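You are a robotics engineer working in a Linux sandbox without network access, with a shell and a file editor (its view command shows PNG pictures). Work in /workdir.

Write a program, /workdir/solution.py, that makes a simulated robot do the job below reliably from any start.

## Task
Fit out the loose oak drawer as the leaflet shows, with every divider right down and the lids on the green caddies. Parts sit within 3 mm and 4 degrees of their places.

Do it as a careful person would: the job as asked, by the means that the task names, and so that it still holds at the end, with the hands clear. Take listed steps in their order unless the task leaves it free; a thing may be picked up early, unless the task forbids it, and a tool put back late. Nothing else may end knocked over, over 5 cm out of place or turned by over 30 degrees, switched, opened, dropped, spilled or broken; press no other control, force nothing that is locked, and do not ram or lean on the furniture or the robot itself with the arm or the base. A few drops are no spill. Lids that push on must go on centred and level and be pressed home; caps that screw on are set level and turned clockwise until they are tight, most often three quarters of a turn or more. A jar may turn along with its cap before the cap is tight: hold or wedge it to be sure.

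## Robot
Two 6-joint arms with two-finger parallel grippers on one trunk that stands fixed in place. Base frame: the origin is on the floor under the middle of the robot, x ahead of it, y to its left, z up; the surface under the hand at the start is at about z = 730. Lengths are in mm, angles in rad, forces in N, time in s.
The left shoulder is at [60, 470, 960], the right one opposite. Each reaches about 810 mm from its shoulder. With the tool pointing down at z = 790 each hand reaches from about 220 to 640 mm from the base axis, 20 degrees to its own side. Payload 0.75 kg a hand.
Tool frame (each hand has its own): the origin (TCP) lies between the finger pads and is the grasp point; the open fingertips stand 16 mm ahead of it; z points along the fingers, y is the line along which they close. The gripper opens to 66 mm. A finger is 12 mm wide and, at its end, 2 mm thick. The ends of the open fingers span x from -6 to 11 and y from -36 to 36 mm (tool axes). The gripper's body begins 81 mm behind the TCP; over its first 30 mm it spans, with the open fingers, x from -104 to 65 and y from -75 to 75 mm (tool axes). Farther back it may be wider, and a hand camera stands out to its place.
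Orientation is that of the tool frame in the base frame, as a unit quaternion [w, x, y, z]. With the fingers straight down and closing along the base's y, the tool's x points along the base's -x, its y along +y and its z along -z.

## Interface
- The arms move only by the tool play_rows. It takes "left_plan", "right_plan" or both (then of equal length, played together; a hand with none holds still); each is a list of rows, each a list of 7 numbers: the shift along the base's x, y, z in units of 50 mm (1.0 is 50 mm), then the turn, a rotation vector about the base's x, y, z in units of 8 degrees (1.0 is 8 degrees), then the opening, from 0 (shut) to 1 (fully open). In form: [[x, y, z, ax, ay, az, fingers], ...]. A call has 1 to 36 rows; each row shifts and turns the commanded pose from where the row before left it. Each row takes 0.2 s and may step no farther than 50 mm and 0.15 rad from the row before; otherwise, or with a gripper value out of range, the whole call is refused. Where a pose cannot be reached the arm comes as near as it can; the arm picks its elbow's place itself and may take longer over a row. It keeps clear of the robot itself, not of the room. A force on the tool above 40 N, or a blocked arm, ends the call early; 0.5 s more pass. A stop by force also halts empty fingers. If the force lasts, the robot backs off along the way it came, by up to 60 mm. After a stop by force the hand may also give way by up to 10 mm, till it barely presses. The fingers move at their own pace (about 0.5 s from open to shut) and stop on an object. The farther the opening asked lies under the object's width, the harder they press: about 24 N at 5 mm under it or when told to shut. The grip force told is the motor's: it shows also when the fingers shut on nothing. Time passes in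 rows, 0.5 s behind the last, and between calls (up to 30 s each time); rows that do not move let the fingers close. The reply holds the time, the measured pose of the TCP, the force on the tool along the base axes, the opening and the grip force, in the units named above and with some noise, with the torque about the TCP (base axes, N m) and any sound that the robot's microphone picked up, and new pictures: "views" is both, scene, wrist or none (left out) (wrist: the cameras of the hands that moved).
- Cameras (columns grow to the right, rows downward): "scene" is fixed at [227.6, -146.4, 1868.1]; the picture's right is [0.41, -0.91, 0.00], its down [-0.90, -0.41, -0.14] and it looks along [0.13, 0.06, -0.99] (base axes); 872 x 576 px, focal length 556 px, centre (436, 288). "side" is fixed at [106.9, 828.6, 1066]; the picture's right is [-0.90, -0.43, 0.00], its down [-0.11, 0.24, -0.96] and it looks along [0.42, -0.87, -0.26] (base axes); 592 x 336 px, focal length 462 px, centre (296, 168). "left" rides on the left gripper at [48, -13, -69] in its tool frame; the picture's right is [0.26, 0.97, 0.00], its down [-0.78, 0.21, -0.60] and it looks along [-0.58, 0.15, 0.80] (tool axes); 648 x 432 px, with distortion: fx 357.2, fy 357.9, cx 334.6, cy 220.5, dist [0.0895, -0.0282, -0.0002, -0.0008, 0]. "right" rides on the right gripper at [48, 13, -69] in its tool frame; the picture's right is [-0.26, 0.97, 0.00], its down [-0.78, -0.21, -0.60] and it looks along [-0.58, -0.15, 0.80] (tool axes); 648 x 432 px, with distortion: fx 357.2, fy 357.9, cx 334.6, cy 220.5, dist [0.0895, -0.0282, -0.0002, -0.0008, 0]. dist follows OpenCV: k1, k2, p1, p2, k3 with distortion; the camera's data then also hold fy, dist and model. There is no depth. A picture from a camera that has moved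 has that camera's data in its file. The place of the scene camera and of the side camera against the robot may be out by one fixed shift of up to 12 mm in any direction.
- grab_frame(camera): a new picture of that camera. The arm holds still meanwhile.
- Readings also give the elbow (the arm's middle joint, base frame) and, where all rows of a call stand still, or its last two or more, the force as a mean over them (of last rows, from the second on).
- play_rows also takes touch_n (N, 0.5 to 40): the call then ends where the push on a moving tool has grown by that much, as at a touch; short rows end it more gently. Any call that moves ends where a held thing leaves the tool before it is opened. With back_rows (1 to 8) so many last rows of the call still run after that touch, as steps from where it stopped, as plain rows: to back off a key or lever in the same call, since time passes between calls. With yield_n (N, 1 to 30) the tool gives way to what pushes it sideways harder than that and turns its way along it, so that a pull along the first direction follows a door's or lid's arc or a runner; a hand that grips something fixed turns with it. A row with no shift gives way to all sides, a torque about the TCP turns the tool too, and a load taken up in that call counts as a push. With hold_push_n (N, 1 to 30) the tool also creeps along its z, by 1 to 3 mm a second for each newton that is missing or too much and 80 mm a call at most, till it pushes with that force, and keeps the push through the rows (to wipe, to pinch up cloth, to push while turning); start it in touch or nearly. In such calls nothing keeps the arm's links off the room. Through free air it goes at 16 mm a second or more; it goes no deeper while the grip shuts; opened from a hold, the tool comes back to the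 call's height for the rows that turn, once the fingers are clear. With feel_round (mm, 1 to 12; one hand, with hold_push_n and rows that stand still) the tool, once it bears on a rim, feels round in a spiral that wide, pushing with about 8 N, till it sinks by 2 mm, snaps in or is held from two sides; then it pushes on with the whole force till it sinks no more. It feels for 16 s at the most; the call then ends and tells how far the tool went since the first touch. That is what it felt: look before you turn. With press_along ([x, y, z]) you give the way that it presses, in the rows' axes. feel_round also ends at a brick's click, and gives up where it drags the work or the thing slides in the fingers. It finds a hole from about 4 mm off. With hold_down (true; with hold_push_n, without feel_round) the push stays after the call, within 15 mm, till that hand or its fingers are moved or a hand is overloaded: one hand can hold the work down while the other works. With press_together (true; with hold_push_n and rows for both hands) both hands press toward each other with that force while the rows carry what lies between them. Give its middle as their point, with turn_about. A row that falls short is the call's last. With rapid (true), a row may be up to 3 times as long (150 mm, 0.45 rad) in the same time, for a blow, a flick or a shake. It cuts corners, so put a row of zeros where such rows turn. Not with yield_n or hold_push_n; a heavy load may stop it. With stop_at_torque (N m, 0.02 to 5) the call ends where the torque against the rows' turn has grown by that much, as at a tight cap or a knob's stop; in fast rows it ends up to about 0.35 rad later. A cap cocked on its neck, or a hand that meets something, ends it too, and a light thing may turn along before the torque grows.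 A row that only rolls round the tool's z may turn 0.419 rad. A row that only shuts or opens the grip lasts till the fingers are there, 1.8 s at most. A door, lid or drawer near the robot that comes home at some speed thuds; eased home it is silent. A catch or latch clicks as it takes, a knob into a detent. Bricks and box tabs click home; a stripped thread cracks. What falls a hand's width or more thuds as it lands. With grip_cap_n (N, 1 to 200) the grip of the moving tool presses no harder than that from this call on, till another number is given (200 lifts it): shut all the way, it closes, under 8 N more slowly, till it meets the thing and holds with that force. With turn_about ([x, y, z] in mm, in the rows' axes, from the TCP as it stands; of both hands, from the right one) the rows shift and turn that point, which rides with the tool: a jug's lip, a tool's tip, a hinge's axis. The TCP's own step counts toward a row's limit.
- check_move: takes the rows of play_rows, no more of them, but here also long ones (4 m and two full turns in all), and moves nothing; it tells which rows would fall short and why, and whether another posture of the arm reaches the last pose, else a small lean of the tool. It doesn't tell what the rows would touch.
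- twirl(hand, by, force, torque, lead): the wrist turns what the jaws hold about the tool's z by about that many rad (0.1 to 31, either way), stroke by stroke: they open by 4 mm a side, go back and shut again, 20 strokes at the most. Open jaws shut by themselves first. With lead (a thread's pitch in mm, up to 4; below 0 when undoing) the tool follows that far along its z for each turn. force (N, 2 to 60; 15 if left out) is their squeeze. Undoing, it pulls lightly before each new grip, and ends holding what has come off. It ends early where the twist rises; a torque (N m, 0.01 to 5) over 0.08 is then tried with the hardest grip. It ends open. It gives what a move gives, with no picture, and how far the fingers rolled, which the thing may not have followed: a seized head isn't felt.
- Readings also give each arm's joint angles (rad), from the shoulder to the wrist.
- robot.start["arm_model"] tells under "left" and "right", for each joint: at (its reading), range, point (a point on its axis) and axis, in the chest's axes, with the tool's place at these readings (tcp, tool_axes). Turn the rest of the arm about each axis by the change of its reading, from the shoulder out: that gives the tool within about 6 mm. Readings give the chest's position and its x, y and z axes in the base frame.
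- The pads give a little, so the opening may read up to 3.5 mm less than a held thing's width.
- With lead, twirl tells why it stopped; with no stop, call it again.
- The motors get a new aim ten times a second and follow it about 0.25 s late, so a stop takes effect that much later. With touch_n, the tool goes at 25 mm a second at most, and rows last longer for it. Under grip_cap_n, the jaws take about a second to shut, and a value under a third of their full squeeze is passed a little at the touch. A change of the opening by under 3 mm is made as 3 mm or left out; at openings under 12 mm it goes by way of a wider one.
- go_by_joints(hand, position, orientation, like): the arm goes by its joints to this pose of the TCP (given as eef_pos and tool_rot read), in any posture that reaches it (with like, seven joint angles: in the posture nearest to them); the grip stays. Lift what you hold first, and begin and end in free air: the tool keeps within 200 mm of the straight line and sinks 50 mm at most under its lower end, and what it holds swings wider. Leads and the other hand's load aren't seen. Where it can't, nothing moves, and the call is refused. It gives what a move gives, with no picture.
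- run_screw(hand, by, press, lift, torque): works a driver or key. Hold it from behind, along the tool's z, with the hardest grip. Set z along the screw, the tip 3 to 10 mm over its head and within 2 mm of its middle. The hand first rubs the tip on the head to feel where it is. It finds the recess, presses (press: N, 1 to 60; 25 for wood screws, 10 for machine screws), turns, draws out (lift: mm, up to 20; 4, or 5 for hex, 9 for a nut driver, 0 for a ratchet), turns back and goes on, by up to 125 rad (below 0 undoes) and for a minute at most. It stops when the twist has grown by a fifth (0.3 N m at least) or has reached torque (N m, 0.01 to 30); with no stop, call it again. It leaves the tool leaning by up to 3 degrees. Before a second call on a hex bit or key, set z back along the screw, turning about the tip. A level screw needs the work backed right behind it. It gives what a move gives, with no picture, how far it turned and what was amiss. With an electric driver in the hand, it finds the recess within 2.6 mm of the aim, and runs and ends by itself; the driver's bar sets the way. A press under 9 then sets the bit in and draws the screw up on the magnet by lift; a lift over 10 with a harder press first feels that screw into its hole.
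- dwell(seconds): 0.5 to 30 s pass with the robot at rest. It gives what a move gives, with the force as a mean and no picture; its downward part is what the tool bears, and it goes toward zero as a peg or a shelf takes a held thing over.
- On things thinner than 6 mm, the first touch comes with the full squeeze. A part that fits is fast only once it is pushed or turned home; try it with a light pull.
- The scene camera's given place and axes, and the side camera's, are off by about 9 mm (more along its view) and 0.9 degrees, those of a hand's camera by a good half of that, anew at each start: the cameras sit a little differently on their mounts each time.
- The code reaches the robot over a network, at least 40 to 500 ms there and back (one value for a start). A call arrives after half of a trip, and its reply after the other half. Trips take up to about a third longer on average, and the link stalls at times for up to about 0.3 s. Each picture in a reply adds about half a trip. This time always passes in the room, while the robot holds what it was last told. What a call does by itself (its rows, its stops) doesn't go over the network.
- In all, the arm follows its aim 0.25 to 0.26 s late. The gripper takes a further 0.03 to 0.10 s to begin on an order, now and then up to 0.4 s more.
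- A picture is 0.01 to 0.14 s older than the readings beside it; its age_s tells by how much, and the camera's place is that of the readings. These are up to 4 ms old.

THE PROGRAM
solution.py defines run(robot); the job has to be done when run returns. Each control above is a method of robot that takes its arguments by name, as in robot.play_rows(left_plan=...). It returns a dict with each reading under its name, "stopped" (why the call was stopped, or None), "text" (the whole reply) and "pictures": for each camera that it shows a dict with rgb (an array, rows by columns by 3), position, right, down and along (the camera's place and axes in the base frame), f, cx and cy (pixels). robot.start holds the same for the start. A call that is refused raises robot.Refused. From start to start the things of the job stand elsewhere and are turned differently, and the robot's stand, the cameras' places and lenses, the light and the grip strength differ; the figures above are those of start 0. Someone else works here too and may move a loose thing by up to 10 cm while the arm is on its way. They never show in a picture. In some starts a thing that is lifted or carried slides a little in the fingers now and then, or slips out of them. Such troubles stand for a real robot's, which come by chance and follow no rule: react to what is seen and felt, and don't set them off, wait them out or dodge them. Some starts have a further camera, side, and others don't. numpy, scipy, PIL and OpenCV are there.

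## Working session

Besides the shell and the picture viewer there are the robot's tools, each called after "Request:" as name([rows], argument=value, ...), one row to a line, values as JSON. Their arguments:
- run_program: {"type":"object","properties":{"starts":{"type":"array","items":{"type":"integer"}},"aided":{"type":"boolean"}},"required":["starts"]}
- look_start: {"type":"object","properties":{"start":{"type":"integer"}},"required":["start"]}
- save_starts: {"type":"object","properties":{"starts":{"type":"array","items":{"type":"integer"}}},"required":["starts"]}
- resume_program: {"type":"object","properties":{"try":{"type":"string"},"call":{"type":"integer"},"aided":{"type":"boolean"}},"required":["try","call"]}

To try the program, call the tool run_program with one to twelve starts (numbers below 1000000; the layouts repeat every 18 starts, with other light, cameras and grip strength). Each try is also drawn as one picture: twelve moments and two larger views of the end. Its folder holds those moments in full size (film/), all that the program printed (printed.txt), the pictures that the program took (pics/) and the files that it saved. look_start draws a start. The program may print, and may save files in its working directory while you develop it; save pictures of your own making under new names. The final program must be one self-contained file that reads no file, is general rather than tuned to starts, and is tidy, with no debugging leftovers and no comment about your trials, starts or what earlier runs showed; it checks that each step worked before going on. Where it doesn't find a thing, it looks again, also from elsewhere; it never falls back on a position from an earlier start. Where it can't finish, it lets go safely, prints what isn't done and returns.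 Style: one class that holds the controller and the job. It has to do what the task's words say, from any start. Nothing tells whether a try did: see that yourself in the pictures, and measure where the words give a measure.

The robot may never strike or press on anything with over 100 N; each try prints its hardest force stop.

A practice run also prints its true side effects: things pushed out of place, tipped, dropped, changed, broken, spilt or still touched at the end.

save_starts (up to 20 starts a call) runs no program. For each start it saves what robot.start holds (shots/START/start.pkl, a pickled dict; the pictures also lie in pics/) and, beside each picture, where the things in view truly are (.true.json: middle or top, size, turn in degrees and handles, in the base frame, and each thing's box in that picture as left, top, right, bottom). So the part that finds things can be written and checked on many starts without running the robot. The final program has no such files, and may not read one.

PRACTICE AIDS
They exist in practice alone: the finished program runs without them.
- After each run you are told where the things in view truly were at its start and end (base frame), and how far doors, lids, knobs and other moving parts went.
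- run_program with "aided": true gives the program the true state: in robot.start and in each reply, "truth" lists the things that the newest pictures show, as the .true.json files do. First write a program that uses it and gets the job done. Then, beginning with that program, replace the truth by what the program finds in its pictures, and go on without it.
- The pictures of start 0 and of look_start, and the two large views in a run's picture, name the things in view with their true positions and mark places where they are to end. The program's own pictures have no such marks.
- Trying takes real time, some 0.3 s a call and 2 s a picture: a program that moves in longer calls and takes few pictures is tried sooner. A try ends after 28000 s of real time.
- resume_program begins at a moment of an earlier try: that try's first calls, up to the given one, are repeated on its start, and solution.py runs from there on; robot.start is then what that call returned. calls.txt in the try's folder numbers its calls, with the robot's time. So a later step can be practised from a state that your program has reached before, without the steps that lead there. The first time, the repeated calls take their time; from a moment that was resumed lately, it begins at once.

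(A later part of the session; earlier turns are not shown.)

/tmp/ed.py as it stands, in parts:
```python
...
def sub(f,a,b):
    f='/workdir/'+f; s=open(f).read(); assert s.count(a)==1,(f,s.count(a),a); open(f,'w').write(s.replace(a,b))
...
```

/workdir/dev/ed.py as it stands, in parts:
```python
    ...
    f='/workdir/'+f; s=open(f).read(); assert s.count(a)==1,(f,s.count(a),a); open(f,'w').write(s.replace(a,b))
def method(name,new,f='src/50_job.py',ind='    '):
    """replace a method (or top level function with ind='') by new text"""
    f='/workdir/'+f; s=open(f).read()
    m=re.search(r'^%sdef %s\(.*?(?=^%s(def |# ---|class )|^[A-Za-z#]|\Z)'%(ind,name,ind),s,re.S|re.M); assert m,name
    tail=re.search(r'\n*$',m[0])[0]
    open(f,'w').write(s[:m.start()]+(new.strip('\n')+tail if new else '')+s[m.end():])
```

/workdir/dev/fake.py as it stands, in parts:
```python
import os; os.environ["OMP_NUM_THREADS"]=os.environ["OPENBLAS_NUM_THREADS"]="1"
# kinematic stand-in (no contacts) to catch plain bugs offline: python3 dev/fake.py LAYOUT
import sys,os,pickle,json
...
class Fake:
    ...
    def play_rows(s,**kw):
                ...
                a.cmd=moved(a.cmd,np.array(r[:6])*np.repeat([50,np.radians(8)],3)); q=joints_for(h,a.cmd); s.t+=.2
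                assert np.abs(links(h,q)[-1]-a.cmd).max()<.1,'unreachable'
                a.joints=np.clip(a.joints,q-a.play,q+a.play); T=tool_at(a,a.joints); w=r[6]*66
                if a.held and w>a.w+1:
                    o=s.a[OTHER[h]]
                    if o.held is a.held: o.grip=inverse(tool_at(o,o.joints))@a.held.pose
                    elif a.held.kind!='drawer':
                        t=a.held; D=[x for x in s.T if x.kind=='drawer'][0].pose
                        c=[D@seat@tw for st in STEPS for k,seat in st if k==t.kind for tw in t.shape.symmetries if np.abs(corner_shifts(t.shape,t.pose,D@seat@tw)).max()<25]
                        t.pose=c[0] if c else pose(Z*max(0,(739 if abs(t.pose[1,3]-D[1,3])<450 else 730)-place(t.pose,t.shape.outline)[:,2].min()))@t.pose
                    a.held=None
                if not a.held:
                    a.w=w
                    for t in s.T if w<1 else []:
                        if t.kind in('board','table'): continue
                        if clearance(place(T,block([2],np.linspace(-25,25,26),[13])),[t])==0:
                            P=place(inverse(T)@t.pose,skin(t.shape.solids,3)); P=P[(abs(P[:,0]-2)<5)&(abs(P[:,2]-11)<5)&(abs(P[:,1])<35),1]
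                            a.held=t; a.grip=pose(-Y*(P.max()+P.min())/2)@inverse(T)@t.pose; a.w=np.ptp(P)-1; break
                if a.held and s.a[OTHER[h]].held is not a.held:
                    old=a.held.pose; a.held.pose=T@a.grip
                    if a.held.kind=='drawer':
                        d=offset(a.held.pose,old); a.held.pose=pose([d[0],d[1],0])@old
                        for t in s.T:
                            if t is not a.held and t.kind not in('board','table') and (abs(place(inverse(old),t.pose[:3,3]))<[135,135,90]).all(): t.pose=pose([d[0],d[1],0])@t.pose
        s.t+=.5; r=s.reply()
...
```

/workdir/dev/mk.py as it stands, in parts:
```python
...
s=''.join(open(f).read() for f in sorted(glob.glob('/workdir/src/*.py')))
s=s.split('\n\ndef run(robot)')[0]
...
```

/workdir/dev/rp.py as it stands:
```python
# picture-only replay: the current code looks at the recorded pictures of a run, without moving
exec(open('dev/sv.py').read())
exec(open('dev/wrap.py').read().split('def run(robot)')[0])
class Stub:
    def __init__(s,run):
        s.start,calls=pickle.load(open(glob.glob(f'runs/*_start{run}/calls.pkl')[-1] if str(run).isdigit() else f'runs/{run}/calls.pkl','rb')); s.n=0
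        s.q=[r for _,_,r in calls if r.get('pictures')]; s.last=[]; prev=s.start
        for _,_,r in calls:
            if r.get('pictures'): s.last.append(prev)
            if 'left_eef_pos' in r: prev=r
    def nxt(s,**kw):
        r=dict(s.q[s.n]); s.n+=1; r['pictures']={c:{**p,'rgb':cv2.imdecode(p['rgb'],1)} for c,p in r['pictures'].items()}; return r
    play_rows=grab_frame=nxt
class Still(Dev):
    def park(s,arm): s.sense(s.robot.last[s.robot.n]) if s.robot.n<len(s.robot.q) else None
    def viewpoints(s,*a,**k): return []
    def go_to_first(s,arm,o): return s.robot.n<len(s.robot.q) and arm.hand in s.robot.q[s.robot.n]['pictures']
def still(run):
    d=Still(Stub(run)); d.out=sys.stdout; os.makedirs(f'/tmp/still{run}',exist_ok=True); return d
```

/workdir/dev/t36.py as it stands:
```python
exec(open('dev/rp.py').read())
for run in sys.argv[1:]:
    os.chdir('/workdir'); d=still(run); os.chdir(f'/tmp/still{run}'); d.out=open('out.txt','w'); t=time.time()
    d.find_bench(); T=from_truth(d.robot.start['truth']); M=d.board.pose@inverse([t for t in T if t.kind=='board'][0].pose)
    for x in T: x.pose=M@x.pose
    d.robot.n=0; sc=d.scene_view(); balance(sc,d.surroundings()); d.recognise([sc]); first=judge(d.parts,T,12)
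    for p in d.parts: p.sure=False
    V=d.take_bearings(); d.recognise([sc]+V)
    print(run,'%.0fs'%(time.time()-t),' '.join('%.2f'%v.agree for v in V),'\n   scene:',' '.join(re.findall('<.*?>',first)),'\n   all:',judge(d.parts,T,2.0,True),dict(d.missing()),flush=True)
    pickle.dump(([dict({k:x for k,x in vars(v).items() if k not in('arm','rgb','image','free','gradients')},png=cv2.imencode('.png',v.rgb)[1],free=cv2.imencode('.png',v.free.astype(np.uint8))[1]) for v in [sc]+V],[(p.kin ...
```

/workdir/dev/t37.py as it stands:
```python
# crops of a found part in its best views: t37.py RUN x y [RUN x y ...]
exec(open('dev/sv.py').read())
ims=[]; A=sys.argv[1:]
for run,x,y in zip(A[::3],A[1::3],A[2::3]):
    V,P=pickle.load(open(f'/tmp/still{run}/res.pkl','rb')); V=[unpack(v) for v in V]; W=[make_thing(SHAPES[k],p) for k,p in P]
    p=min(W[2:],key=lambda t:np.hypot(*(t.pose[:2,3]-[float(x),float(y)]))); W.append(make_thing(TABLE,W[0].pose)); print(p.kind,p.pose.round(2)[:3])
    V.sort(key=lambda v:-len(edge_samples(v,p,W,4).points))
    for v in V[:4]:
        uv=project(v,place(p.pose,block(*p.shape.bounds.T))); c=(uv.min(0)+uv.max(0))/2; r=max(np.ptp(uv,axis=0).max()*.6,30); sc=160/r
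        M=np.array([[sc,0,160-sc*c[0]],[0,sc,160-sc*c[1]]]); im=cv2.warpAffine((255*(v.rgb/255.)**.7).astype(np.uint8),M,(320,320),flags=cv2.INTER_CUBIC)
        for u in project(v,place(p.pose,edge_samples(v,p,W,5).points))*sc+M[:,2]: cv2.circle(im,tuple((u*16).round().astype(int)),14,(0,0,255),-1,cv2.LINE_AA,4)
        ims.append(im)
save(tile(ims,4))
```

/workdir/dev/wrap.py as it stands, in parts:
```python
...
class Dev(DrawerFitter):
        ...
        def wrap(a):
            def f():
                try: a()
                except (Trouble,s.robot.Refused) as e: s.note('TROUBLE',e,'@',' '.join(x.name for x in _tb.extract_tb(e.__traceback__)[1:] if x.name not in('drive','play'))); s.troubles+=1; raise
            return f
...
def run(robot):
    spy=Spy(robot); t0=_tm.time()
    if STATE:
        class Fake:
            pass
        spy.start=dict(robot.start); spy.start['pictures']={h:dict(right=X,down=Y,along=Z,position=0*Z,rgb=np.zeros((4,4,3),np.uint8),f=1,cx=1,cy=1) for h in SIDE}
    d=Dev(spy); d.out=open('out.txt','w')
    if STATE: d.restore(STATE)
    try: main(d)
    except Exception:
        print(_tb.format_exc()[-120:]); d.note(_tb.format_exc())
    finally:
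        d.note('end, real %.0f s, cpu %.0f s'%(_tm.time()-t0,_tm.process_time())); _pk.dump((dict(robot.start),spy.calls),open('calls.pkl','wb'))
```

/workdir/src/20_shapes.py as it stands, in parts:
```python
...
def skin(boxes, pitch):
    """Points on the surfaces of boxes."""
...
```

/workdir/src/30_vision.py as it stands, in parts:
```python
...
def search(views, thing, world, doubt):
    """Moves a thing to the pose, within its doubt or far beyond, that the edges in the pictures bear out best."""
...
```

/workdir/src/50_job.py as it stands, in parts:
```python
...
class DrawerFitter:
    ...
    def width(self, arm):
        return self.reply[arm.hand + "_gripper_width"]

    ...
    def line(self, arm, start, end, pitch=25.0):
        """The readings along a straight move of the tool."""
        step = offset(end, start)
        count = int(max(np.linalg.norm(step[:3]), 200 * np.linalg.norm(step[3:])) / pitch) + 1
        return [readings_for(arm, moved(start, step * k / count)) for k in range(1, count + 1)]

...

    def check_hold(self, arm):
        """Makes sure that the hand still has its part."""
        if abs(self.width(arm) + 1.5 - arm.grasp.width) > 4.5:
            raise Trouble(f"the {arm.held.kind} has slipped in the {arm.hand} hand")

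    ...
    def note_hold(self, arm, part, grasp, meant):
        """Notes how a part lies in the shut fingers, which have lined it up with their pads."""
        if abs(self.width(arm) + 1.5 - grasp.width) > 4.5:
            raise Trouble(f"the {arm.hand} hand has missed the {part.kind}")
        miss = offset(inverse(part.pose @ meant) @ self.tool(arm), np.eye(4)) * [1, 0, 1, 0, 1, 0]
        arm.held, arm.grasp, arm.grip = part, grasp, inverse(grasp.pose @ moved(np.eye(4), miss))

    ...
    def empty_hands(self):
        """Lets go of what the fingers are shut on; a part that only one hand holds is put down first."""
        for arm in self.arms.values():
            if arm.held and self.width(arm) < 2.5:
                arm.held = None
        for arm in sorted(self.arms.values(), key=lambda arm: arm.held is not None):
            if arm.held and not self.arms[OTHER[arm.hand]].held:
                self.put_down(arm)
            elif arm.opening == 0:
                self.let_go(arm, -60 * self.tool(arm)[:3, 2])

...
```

```bash
cd /workdir; python3 - <<'E'
import pickle,glob,numpy as np,collections
for f in sorted(glob.glob('runs/0[12]*/calls.pkl')):
    try: st,calls=pickle.load(open(f,'rb'))
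    except Exception: continue
    W=collections.defaultdict(list); shut={}
    for n,k,r in calls:
        for h in('left','right'):
            if h+'_plan' in k: shut[h]=k[h+'_plan'][-1][6]==0
            if shut.get(h) and h+'_gripper_width' in r: W[round(r[h+'_gripper_width']/3)].append((r[h+'_gripper_width'],r[h+'_grasp_force']))
    if W: print(f[5:17],' '.join('[%.1f..%.1f F%.0f n%d]'%(min(v)[0],max(v)[0],np.mean(v,0)[1],len(v)) for _,v in sorted(W.items())))
    S={r['stopped'] for _,_,r in calls if r.get('stopped')}
    if S: print('    ',S)
E
```

```text
012_start2/c [7.2..7.2 F33 n11]
013_start2/c [7.2..7.2 F33 n112]
     {'stopped in row 24 (left hand): the force on the tool passed its limit at 40 N (the readings are from after the stop); the commanded pose is now the measured one'}
015_start0/c [6.8..7.2 F24 n243]
015_start17/ [6.8..7.2 F28 n254] [12.0..12.0 F28 n3]
016_start17/ [0.0..0.0 F22 n1] [7.2..7.2 F28 n31]
     {'stopped in row 10 (left hand): the held thing left the tool; the commanded pose is now the measured one'}
017_start17/ [0.0..0.0 F22 n1] [7.2..7.2 F28 n71]
     {'stopped in row 8 (left hand): the held thing left the tool; the commanded pose is now the measured one'}
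018_start0/c [6.8..7.2 F24 n63] [14.4..14.8 F24 n28] [52.8..53.2 F24 n20]
019_start0/c [0.0..0.0 F19 n1] [6.8..7.2 F24 n198] [7.6..7.6 F24 n32] [52.8..52.8 F24 n1]
     {'stopped in row 6 (right hand): the held thing left the tool; the commanded pose is now the measured one'}
019_start12/ [0.0..0.0 F26 n1] [7.0..7.3 F33 n225] [7.6..7.6 F33 n4] [11.8..11.8 F33 n4]
019_start2/c [7.2..7.2 F33 n40]
     {'stopped in row 8 (right hand): the arm was blocked (hand on the other arm); the commanded pose is now the measured one'}
019_start5/c [0.0..0.0 F16 n2] [7.3..7.3 F21 n71] [7.6..7.6 F21 n6]
021_start0/c [4.2..4.2 F24 n74] [14.4..14.8 F24 n40]
021_start3/c [3.9..3.9 F33 n76] [14.3..14.3 F33 n28]
021_start6/c [4.0..4.0 F22 n73] [14.5..14.8 F22 n27]
021_start7/c [14.2..14.4 F33 n26] [52.9..52.9 F33 n74]
```

```bash
cd /workdir; cat > /tmp/e.py <<'E'
exec(open('/workdir/dev/ed.py').read())
J='src/50_job.py'
sub(J,'if abs(self.width(arm) + 1.5 - arm.grasp.width) > 4.5:','if not self.grips(arm, arm.grasp):')
sub(J,'if abs(self.width(arm) + 1.5 - grasp.width) > 4.5:','if not self.grips(arm, grasp):')
sub(J,'''    def check_hold(self''','''    def grips(self, arm, grasp):
        return abs(self.width(arm) + 1 - grasp.width) < 3.5

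    def check_hold(self''')
sub(J,'self.width(arm) < 2.5','self.width(arm) < 2')
sub('dev/fake.py','.max()<25]','.max()<30]')
sub('dev/fake.py','skin(t.shape.solids,3)','skin(t.shape.boxes,3)')
sub('dev/wrap.py',"'end, real %.0f s, cpu %.0f s'%(_tm.time()-t0,_tm.process_time())","'end, real %.0f s, cpu %.0f s, MB %d'%(_tm.time()-t0,_tm.process_time(),__import__('resource').getrusage(0).ru_maxrss/1e3)")
E
python3 /tmp/e.py; python3 dev/mk.py x0
cat > dev/sum.py <<'E'
# sum.py RUNNO : short summary of each start of a run
import sys,glob,re
for f in sorted(glob.glob('/workdir/runs/%03d_start*/out.txt'%int(sys.argv[1]))):
    print('==',f.split('/')[-2]); line=[]
    for l in open(f):
        l=re.sub(r' +',' ',l.strip()).replace('[ ','[')
        m=re.match(r'\[(\d+) t(\d+)\] DONE (\w+).*TRUE \[(.*)\] yaw (\S+) tilt (\S+)',l)
        if m:
            v=[float(x) for x in m[4].split()]; line.append('%s@%s'%(m[3],m[1])+('' if max(map(abs,v))<1.6 and abs(float(m[5]))<2.5 and float(m[6])<1 else '(%s y%s t%s)'%(m[4],m[5],m[6])))
        elif ' DONE ' in l: line.append(l.split()[3]+'@'+l[1:].split()[0]+'?')
        elif ' sink ' in l: line.append('.')
        elif re.search('SLID|NUDGE|PUTDOWN',l): line.append('<'+l.split('] ')[1]+'>')
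        elif re.search(r'TROUBLE|Error|end, real',l) or 'RECOG' in l and ('?' in l or '{}' not in l) and 'RECOGNISE 1 ' not in l:
            if 'RECOG' in l: l=l.split(' cpu')[0]+' '+' | '.join(x for x in l.split(' | ') if '?' in x)[-150:]+(l[l.rindex('{'):] if '{}' not in l else '')
            print(' '.join(line).replace('. ','.')+'\n'*bool(line)+'  '+l[:230]); line=[]
E
(for i in $(seq 1 40); do sleep 30; free -m | awk 'NR==2{printf "%s ",$3}'; pgrep -c python; done > /tmp/mon 2>&1 &) ; echo ok
```

```text
ok
```

Request:
run_program(starts=[18,19,20,21], aided=true)

```text
start 18: the program ran to its end; ended at 1292 s after 480 calls; force stops 0; side effects: none; picture: runs/023_start18/film.png
truly, at the start (base frame, mm): lane divider middle [467.0, 275.0, 759.0], turned 0.0 degrees; one-slot divider middle [498.0, 128.0, 755.0], turned -174.0 degrees; lane divider middle [467.0, 220.0, 759.0], turned 0.0 degrees; long walnut divider middle [545.0, 362.0, 755.0], turned -150.0 degrees; short walnut divider middle [580.0, -315.0, 759.0], turned 0.0 degrees; short walnut divider middle [605.0, -461.0, 755.0], turned -97.0 degrees; painted caddy middle [355.0, -452.0, 768.0], turned -87.0 degrees; walnut caddy middle [352.0, -531.0, 768.0], turned 116.0 degrees; walnut caddy middle [421.0, -309.0, 768.0], turned 156.0 degrees; painted caddy middle [324.0, -367.0, 768.0], turned -99.0 degrees; caddy lid middle [430.0, -498.0, 754.0], turned -90.0 degrees; caddy lid middle [545.0, -475.0, 754.0], turned -82.0 degrees; loose oak drawer middle [470.0, -75.0, 789.0], turned 180.0 degrees; drawer kit board middle [475.0, -90.0, 741.0], turned -90.0 degrees
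truly, at the end (base frame, mm): lane divider middle [405.0, -98.0, 765.0], turned -90.0 degrees; one-slot divider middle [470.0, -98.0, 765.0], turned -90.0 degrees; lane divider middle [535.0, -98.0, 765.0], turned -90.0 degrees; long walnut divider middle [470.0, -172.0, 765.0], turned 0.0 degrees; short walnut divider middle [377.0, -68.0, 765.0], turned 0.0 degrees; short walnut divider middle [562.0, -68.0, 765.0], turned 180.0 degrees; painted caddy middle [566.0, -204.0, 778.0], turned 90.0 degrees; walnut caddy middle [436.0, -206.0, 778.0], turned -180.0 degrees; walnut caddy middle [502.0, -204.0, 778.0], turned -1.0 degrees; painted caddy middle [372.0, -203.0, 778.0], turned 91.0 degrees; caddy lid middle [372.0, -203.0, 815.0], turned -179.0 degrees; caddy lid middle [565.0, -204.0, 815.0], turned 179.0 degrees
truly, parts that move: way bar (green end pushed in: it drives in; red: o slides from -5 (shut) to 5 (open) mm: 5 at the start, 5 to 5 on the way, 5 at the end; electric cross screwdriver shaft turns from 0 (shut) to 360 (open) degrees: 0 at the start, 0 to 0 on the way, 0 at the end
Trouble: the long divider is not where it was.
Trouble: the long divider is not where it was.
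The drawer is fitted out.

start 19: the program ran to its end; ended at 1668 s after 658 calls; force stops 0; side effects: none; picture: runs/023_start19/film.png
truly, at the start (base frame, mm): lane divider middle [517.0, 375.0, 759.0], turned 0.0 degrees; one-slot divider middle [517.0, 265.0, 759.0], turned 0.0 degrees; lane divider middle [517.0, 320.0, 759.0], turned 0.0 degrees; long walnut divider middle [517.0, 430.0, 759.0], turned 0.0 degrees; short walnut divider middle [697.0, -201.0, 755.0], turned 130.0 degrees; short walnut divider middle [573.0, -289.0, 755.0], turned 50.0 degrees; painted caddy middle [399.0, -407.0, 768.0], turned -150.0 degrees; walnut caddy middle [394.0, -240.0, 768.0], turned 65.0 degrees; walnut caddy middle [532.0, -206.0, 768.0], turned -160.0 degrees; painted caddy middle [472.0, -288.0, 768.0], turned -93.0 degrees; caddy lid middle [498.0, -439.0, 754.0], turned 51.0 degrees; caddy lid middle [595.0, -375.0, 754.0], turned -82.0 degrees; loose oak drawer middle [520.0, 25.0, 789.0], turned 180.0 degrees; drawer kit board middle [525.0, 10.0, 741.0], turned -90.0 degrees
truly, at the end (base frame, mm): lane divider middle [458.0, 10.0, 765.0], turned -85.0 degrees; one-slot divider middle [523.0, 16.0, 765.0], turned -85.0 degrees; lane divider middle [588.0, 22.0, 765.0], turned -85.0 degrees; long walnut divider middle [530.0, -58.0, 765.0], turned -175.0 degrees; short walnut divider middle [428.0, 37.0, 765.0], turned 5.0 degrees; short walnut divider middle [613.0, 54.0, 765.0], turned -175.0 degrees; painted caddy middle [434.0, -98.0, 778.0], turned 95.0 degrees; walnut caddy middle [499.0, -94.0, 778.0], turned 95.0 degrees; walnut caddy middle [564.0, -89.0, 778.0], turned -175.0 degrees; painted caddy middle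 [630.0, -80.0, 778.0], turned 5.0 degrees; caddy lid middle [630.0, -81.0, 815.0], turned -175.0 degrees; caddy lid middle [434.0, -98.0, 815.0], turned 95.0 degrees
truly, parts that move: way bar (green end pushed in: it drives in; red: o slides from -5 (shut) to 5 (open) mm: 5 at the start, 5 to 5 on the way, 5 at the end; electric cross screwdriver shaft turns from 0 (shut) to 360 (open) degrees: 0 at the start, 0 to 0 on the way, 0 at the end
Trouble: the long divider does not go in.
Trouble: the long divider is not where it was.
Trouble: the right hand has missed the green caddy.
The drawer is fitted out.

start 20: the program ran to its end; ended at 1113 s after 446 calls; force stops 0; side effects: none; picture: runs/023_start20/film.png
truly, at the start (base frame, mm): lane divider middle [417.0, 425.0, 759.0], turned 0.0 degrees; one-slot divider middle [417.0, 315.0, 759.0], turned 0.0 degrees; lane divider middle [417.0, 370.0, 759.0], turned 0.0 degrees; long walnut divider middle [417.0, 480.0, 759.0], turned 0.0 degrees; short walnut divider middle [582.0, -159.0, 755.0], turned 60.0 degrees; short walnut divider middle [474.0, -254.0, 755.0], turned -40.0 degrees; painted caddy middle [291.0, -231.0, 768.0], turned -71.0 degrees; walnut caddy middle [305.0, -327.0, 768.0], turned -19.0 degrees; walnut caddy middle [372.0, -214.0, 768.0], turned -159.0 degrees; painted caddy middle [527.0, -419.0, 765.0], turned -123.0 degrees; caddy lid middle [398.0, -366.0, 754.0], turned 137.0 degrees; caddy lid middle [495.0, -325.0, 754.0], turned -82.0 degrees; loose oak drawer middle [420.0, 76.0, 789.0], turned -180.0 degrees; drawer kit board middle [425.0, 60.0, 741.0], turned -90.0 degrees; electric cross screwdriver middle [679.0, -167.0, 889.0], turned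 -90.0 degrees; way bar (green end pushed in: it drives in; red: o middle [674.0, -167.0, 838.0], slid to 5.0 (shut -5.0, open 5.0)
truly, at the end (base frame, mm): lane divider middle [353.0, 54.0, 765.0], turned -90.0 degrees; one-slot divider middle [418.0, 53.0, 765.0], turned -90.0 degrees; lane divider middle [483.0, 53.0, 765.0], turned -90.0 degrees; long walnut divider middle [418.0, -20.0, 765.0], turned 180.0 degrees; short walnut divider middle [511.0, 82.0, 765.0], turned 179.0 degrees; short walnut divider middle [326.0, 84.0, 765.0], turned 0.0 degrees; painted caddy middle [320.0, -53.0, 778.0], turned 0.0 degrees; walnut caddy middle [383.0, -54.0, 778.0], turned 0.0 degrees; walnut caddy middle [449.0, -55.0, 778.0], turned -1.0 degrees; painted caddy middle [516.0, -53.0, 778.0], turned -91.0 degrees; caddy lid middle [319.0, -54.0, 815.0], turned 180.0 degrees; caddy lid middle [516.0, -53.0, 815.0], turned 179.0 degrees
truly, parts that move: way bar (green end pushed in: it drives in; red: o slides from -5 (shut) to 5 (open) mm: 5 at the start, 5 to 5 on the way, 5 at the end; electric cross screwdriver shaft turns from 0 (shut) to 360 (open) degrees: 0 at the start, 0 to 0 on the way, 0 at the end
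The drawer is fitted out.

start 21: the program ran to its end; ended at 1257 s after 499 calls; force stops 0; side effects: none; picture: runs/023_start21/film.png
truly, at the start (base frame, mm): lane divider middle [467.0, 325.0, 759.0], turned 0.0 degrees; one-slot divider middle [467.0, 215.0, 759.0], turned 0.0 degrees; lane divider middle [467.0, 270.0, 759.0], turned 0.0 degrees; long walnut divider middle [467.0, 380.0, 759.0], turned 0.0 degrees; short walnut divider middle [634.0, -264.0, 755.0], turned -93.0 degrees; short walnut divider middle [580.0, -325.0, 759.0], turned 0.0 degrees; painted caddy middle [355.0, -265.0, 768.0], turned -86.0 degrees; walnut caddy middle [355.0, -357.0, 768.0], turned -96.0 degrees; walnut caddy middle [458.0, -338.0, 768.0], turned -167.0 degrees; painted caddy middle [352.0, -490.0, 768.0], turned 95.0 degrees; caddy lid middle [439.0, -458.0, 754.0], turned 77.0 degrees; caddy lid middle [590.0, -402.0, 754.0], turned -142.0 degrees; loose oak drawer middle [470.0, -24.0, 789.0], turned -180.0 degrees; drawer kit board middle [475.0, -40.0, 741.0], turned -90.0 degrees
truly, at the end (base frame, mm): lane divider middle [410.0, -44.0, 765.0], turned -90.0 degrees; one-slot divider middle [475.0, -44.0, 765.0], turned -89.0 degrees; lane divider middle [540.0, -44.0, 765.0], turned -90.0 degrees; long walnut divider middle [475.0, -118.0, 765.0], turned 0.0 degrees; short walnut divider middle [567.0, -14.0, 765.0], turned -180.0 degrees; short walnut divider middle [382.0, -14.0, 765.0], turned 1.0 degrees; painted caddy middle [572.0, -151.0, 778.0], turned -89.0 degrees; walnut caddy middle [444.0, -152.0, 778.0], turned 1.0 degrees; walnut caddy middle [507.0, -152.0, 778.0], turned -89.0 degrees; painted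 caddy middle [377.0, -150.0, 778.0], turned 0.0 degrees; caddy lid middle [377.0, -150.0, 815.0], turned 1.0 degrees; caddy lid middle [572.0, -150.0, 815.0], turned -179.0 degrees
truly, parts that move: way bar (green end pushed in: it drives in; red: o slides from -5 (shut) to 5 (open) mm: 5 at the start, 5 to 5 on the way, 5 at the end; electric cross screwdriver shaft turns from 0 (shut) to 360 (open) degrees: 0 at the start, 0 to 0 on the way, 0 at the end
The drawer is fitted out.
```

```bash
cd /workdir; wc -l src/*.py dev/*.py; ls runs | tail -8
```

```text
    82 src/10_geometry.py
   189 src/20_shapes.py
   169 src/25_arm.py
   291 src/30_vision.py
   206 src/32_finding.py
   153 src/35_planning.py
   779 src/50_job.py
    60 dev/base.py
    58 dev/bundle.py
     7 dev/cl.py
    14 dev/e1.py
    23 dev/e2.py
    13 dev/e3.py
    25 dev/e4.py
    11 dev/e5.py
    18 dev/e6.py
     9 dev/ed.py
    63 dev/fake.py
     6 dev/h1.py
    20 dev/jt.py
     6 dev/lg.py
    57 dev/lib.py
    10 dev/mk.py
    15 dev/mont.py
    29 dev/replay.py
    19 dev/rp.py
    15 dev/sum.py
    25 dev/sv.py
     9 dev/t1.py
     8 dev/t10.py
    17 dev/t11.py
    13 dev/t12.py
    30 dev/t13.py
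     8 dev/t14.py
     9 dev/t15.py
    13 dev/t16.py
    26 dev/t17.py
    14 dev/t18.py
    25 dev/t2.py
    30 dev/t20.py
    15 dev/t21.py
    21 dev/t22.py
    13 dev/t23.py
    23 dev/t24.py
    37 dev/t25.py
    20 dev/t26.py
    12 dev/t27.py
    26 dev/t3.py
    36 dev/t30.py
    37 dev/t31.py
    13 dev/t32.py
     6 dev/t33.py
    13 dev/t34.py
    19 dev/t35.py
    10 dev/t36.py
    13 dev/t37.py
    13 dev/t4.py
    16 dev/t5.py
    10 dev/t6.py
    34 dev/t7.py
    11 dev/t8.py
    31 dev/t9.py
     8 dev/v.py
   147 dev/vis0.py
   120 dev/wrap.py
     3 dev/x0.py
     6 dev/x1.py
    16 dev/x2.py
    24 dev/x3.py
    10 dev/x4.py
    11 dev/x5.py
    23 dev/x6.py
    18 dev/x7.py
    12 dev/x8.py
     7 dev/x9.py
  3408 total
022_start18
022_start22
022_start31
022_start35
023_start18
023_start19
023_start20
023_start21
```

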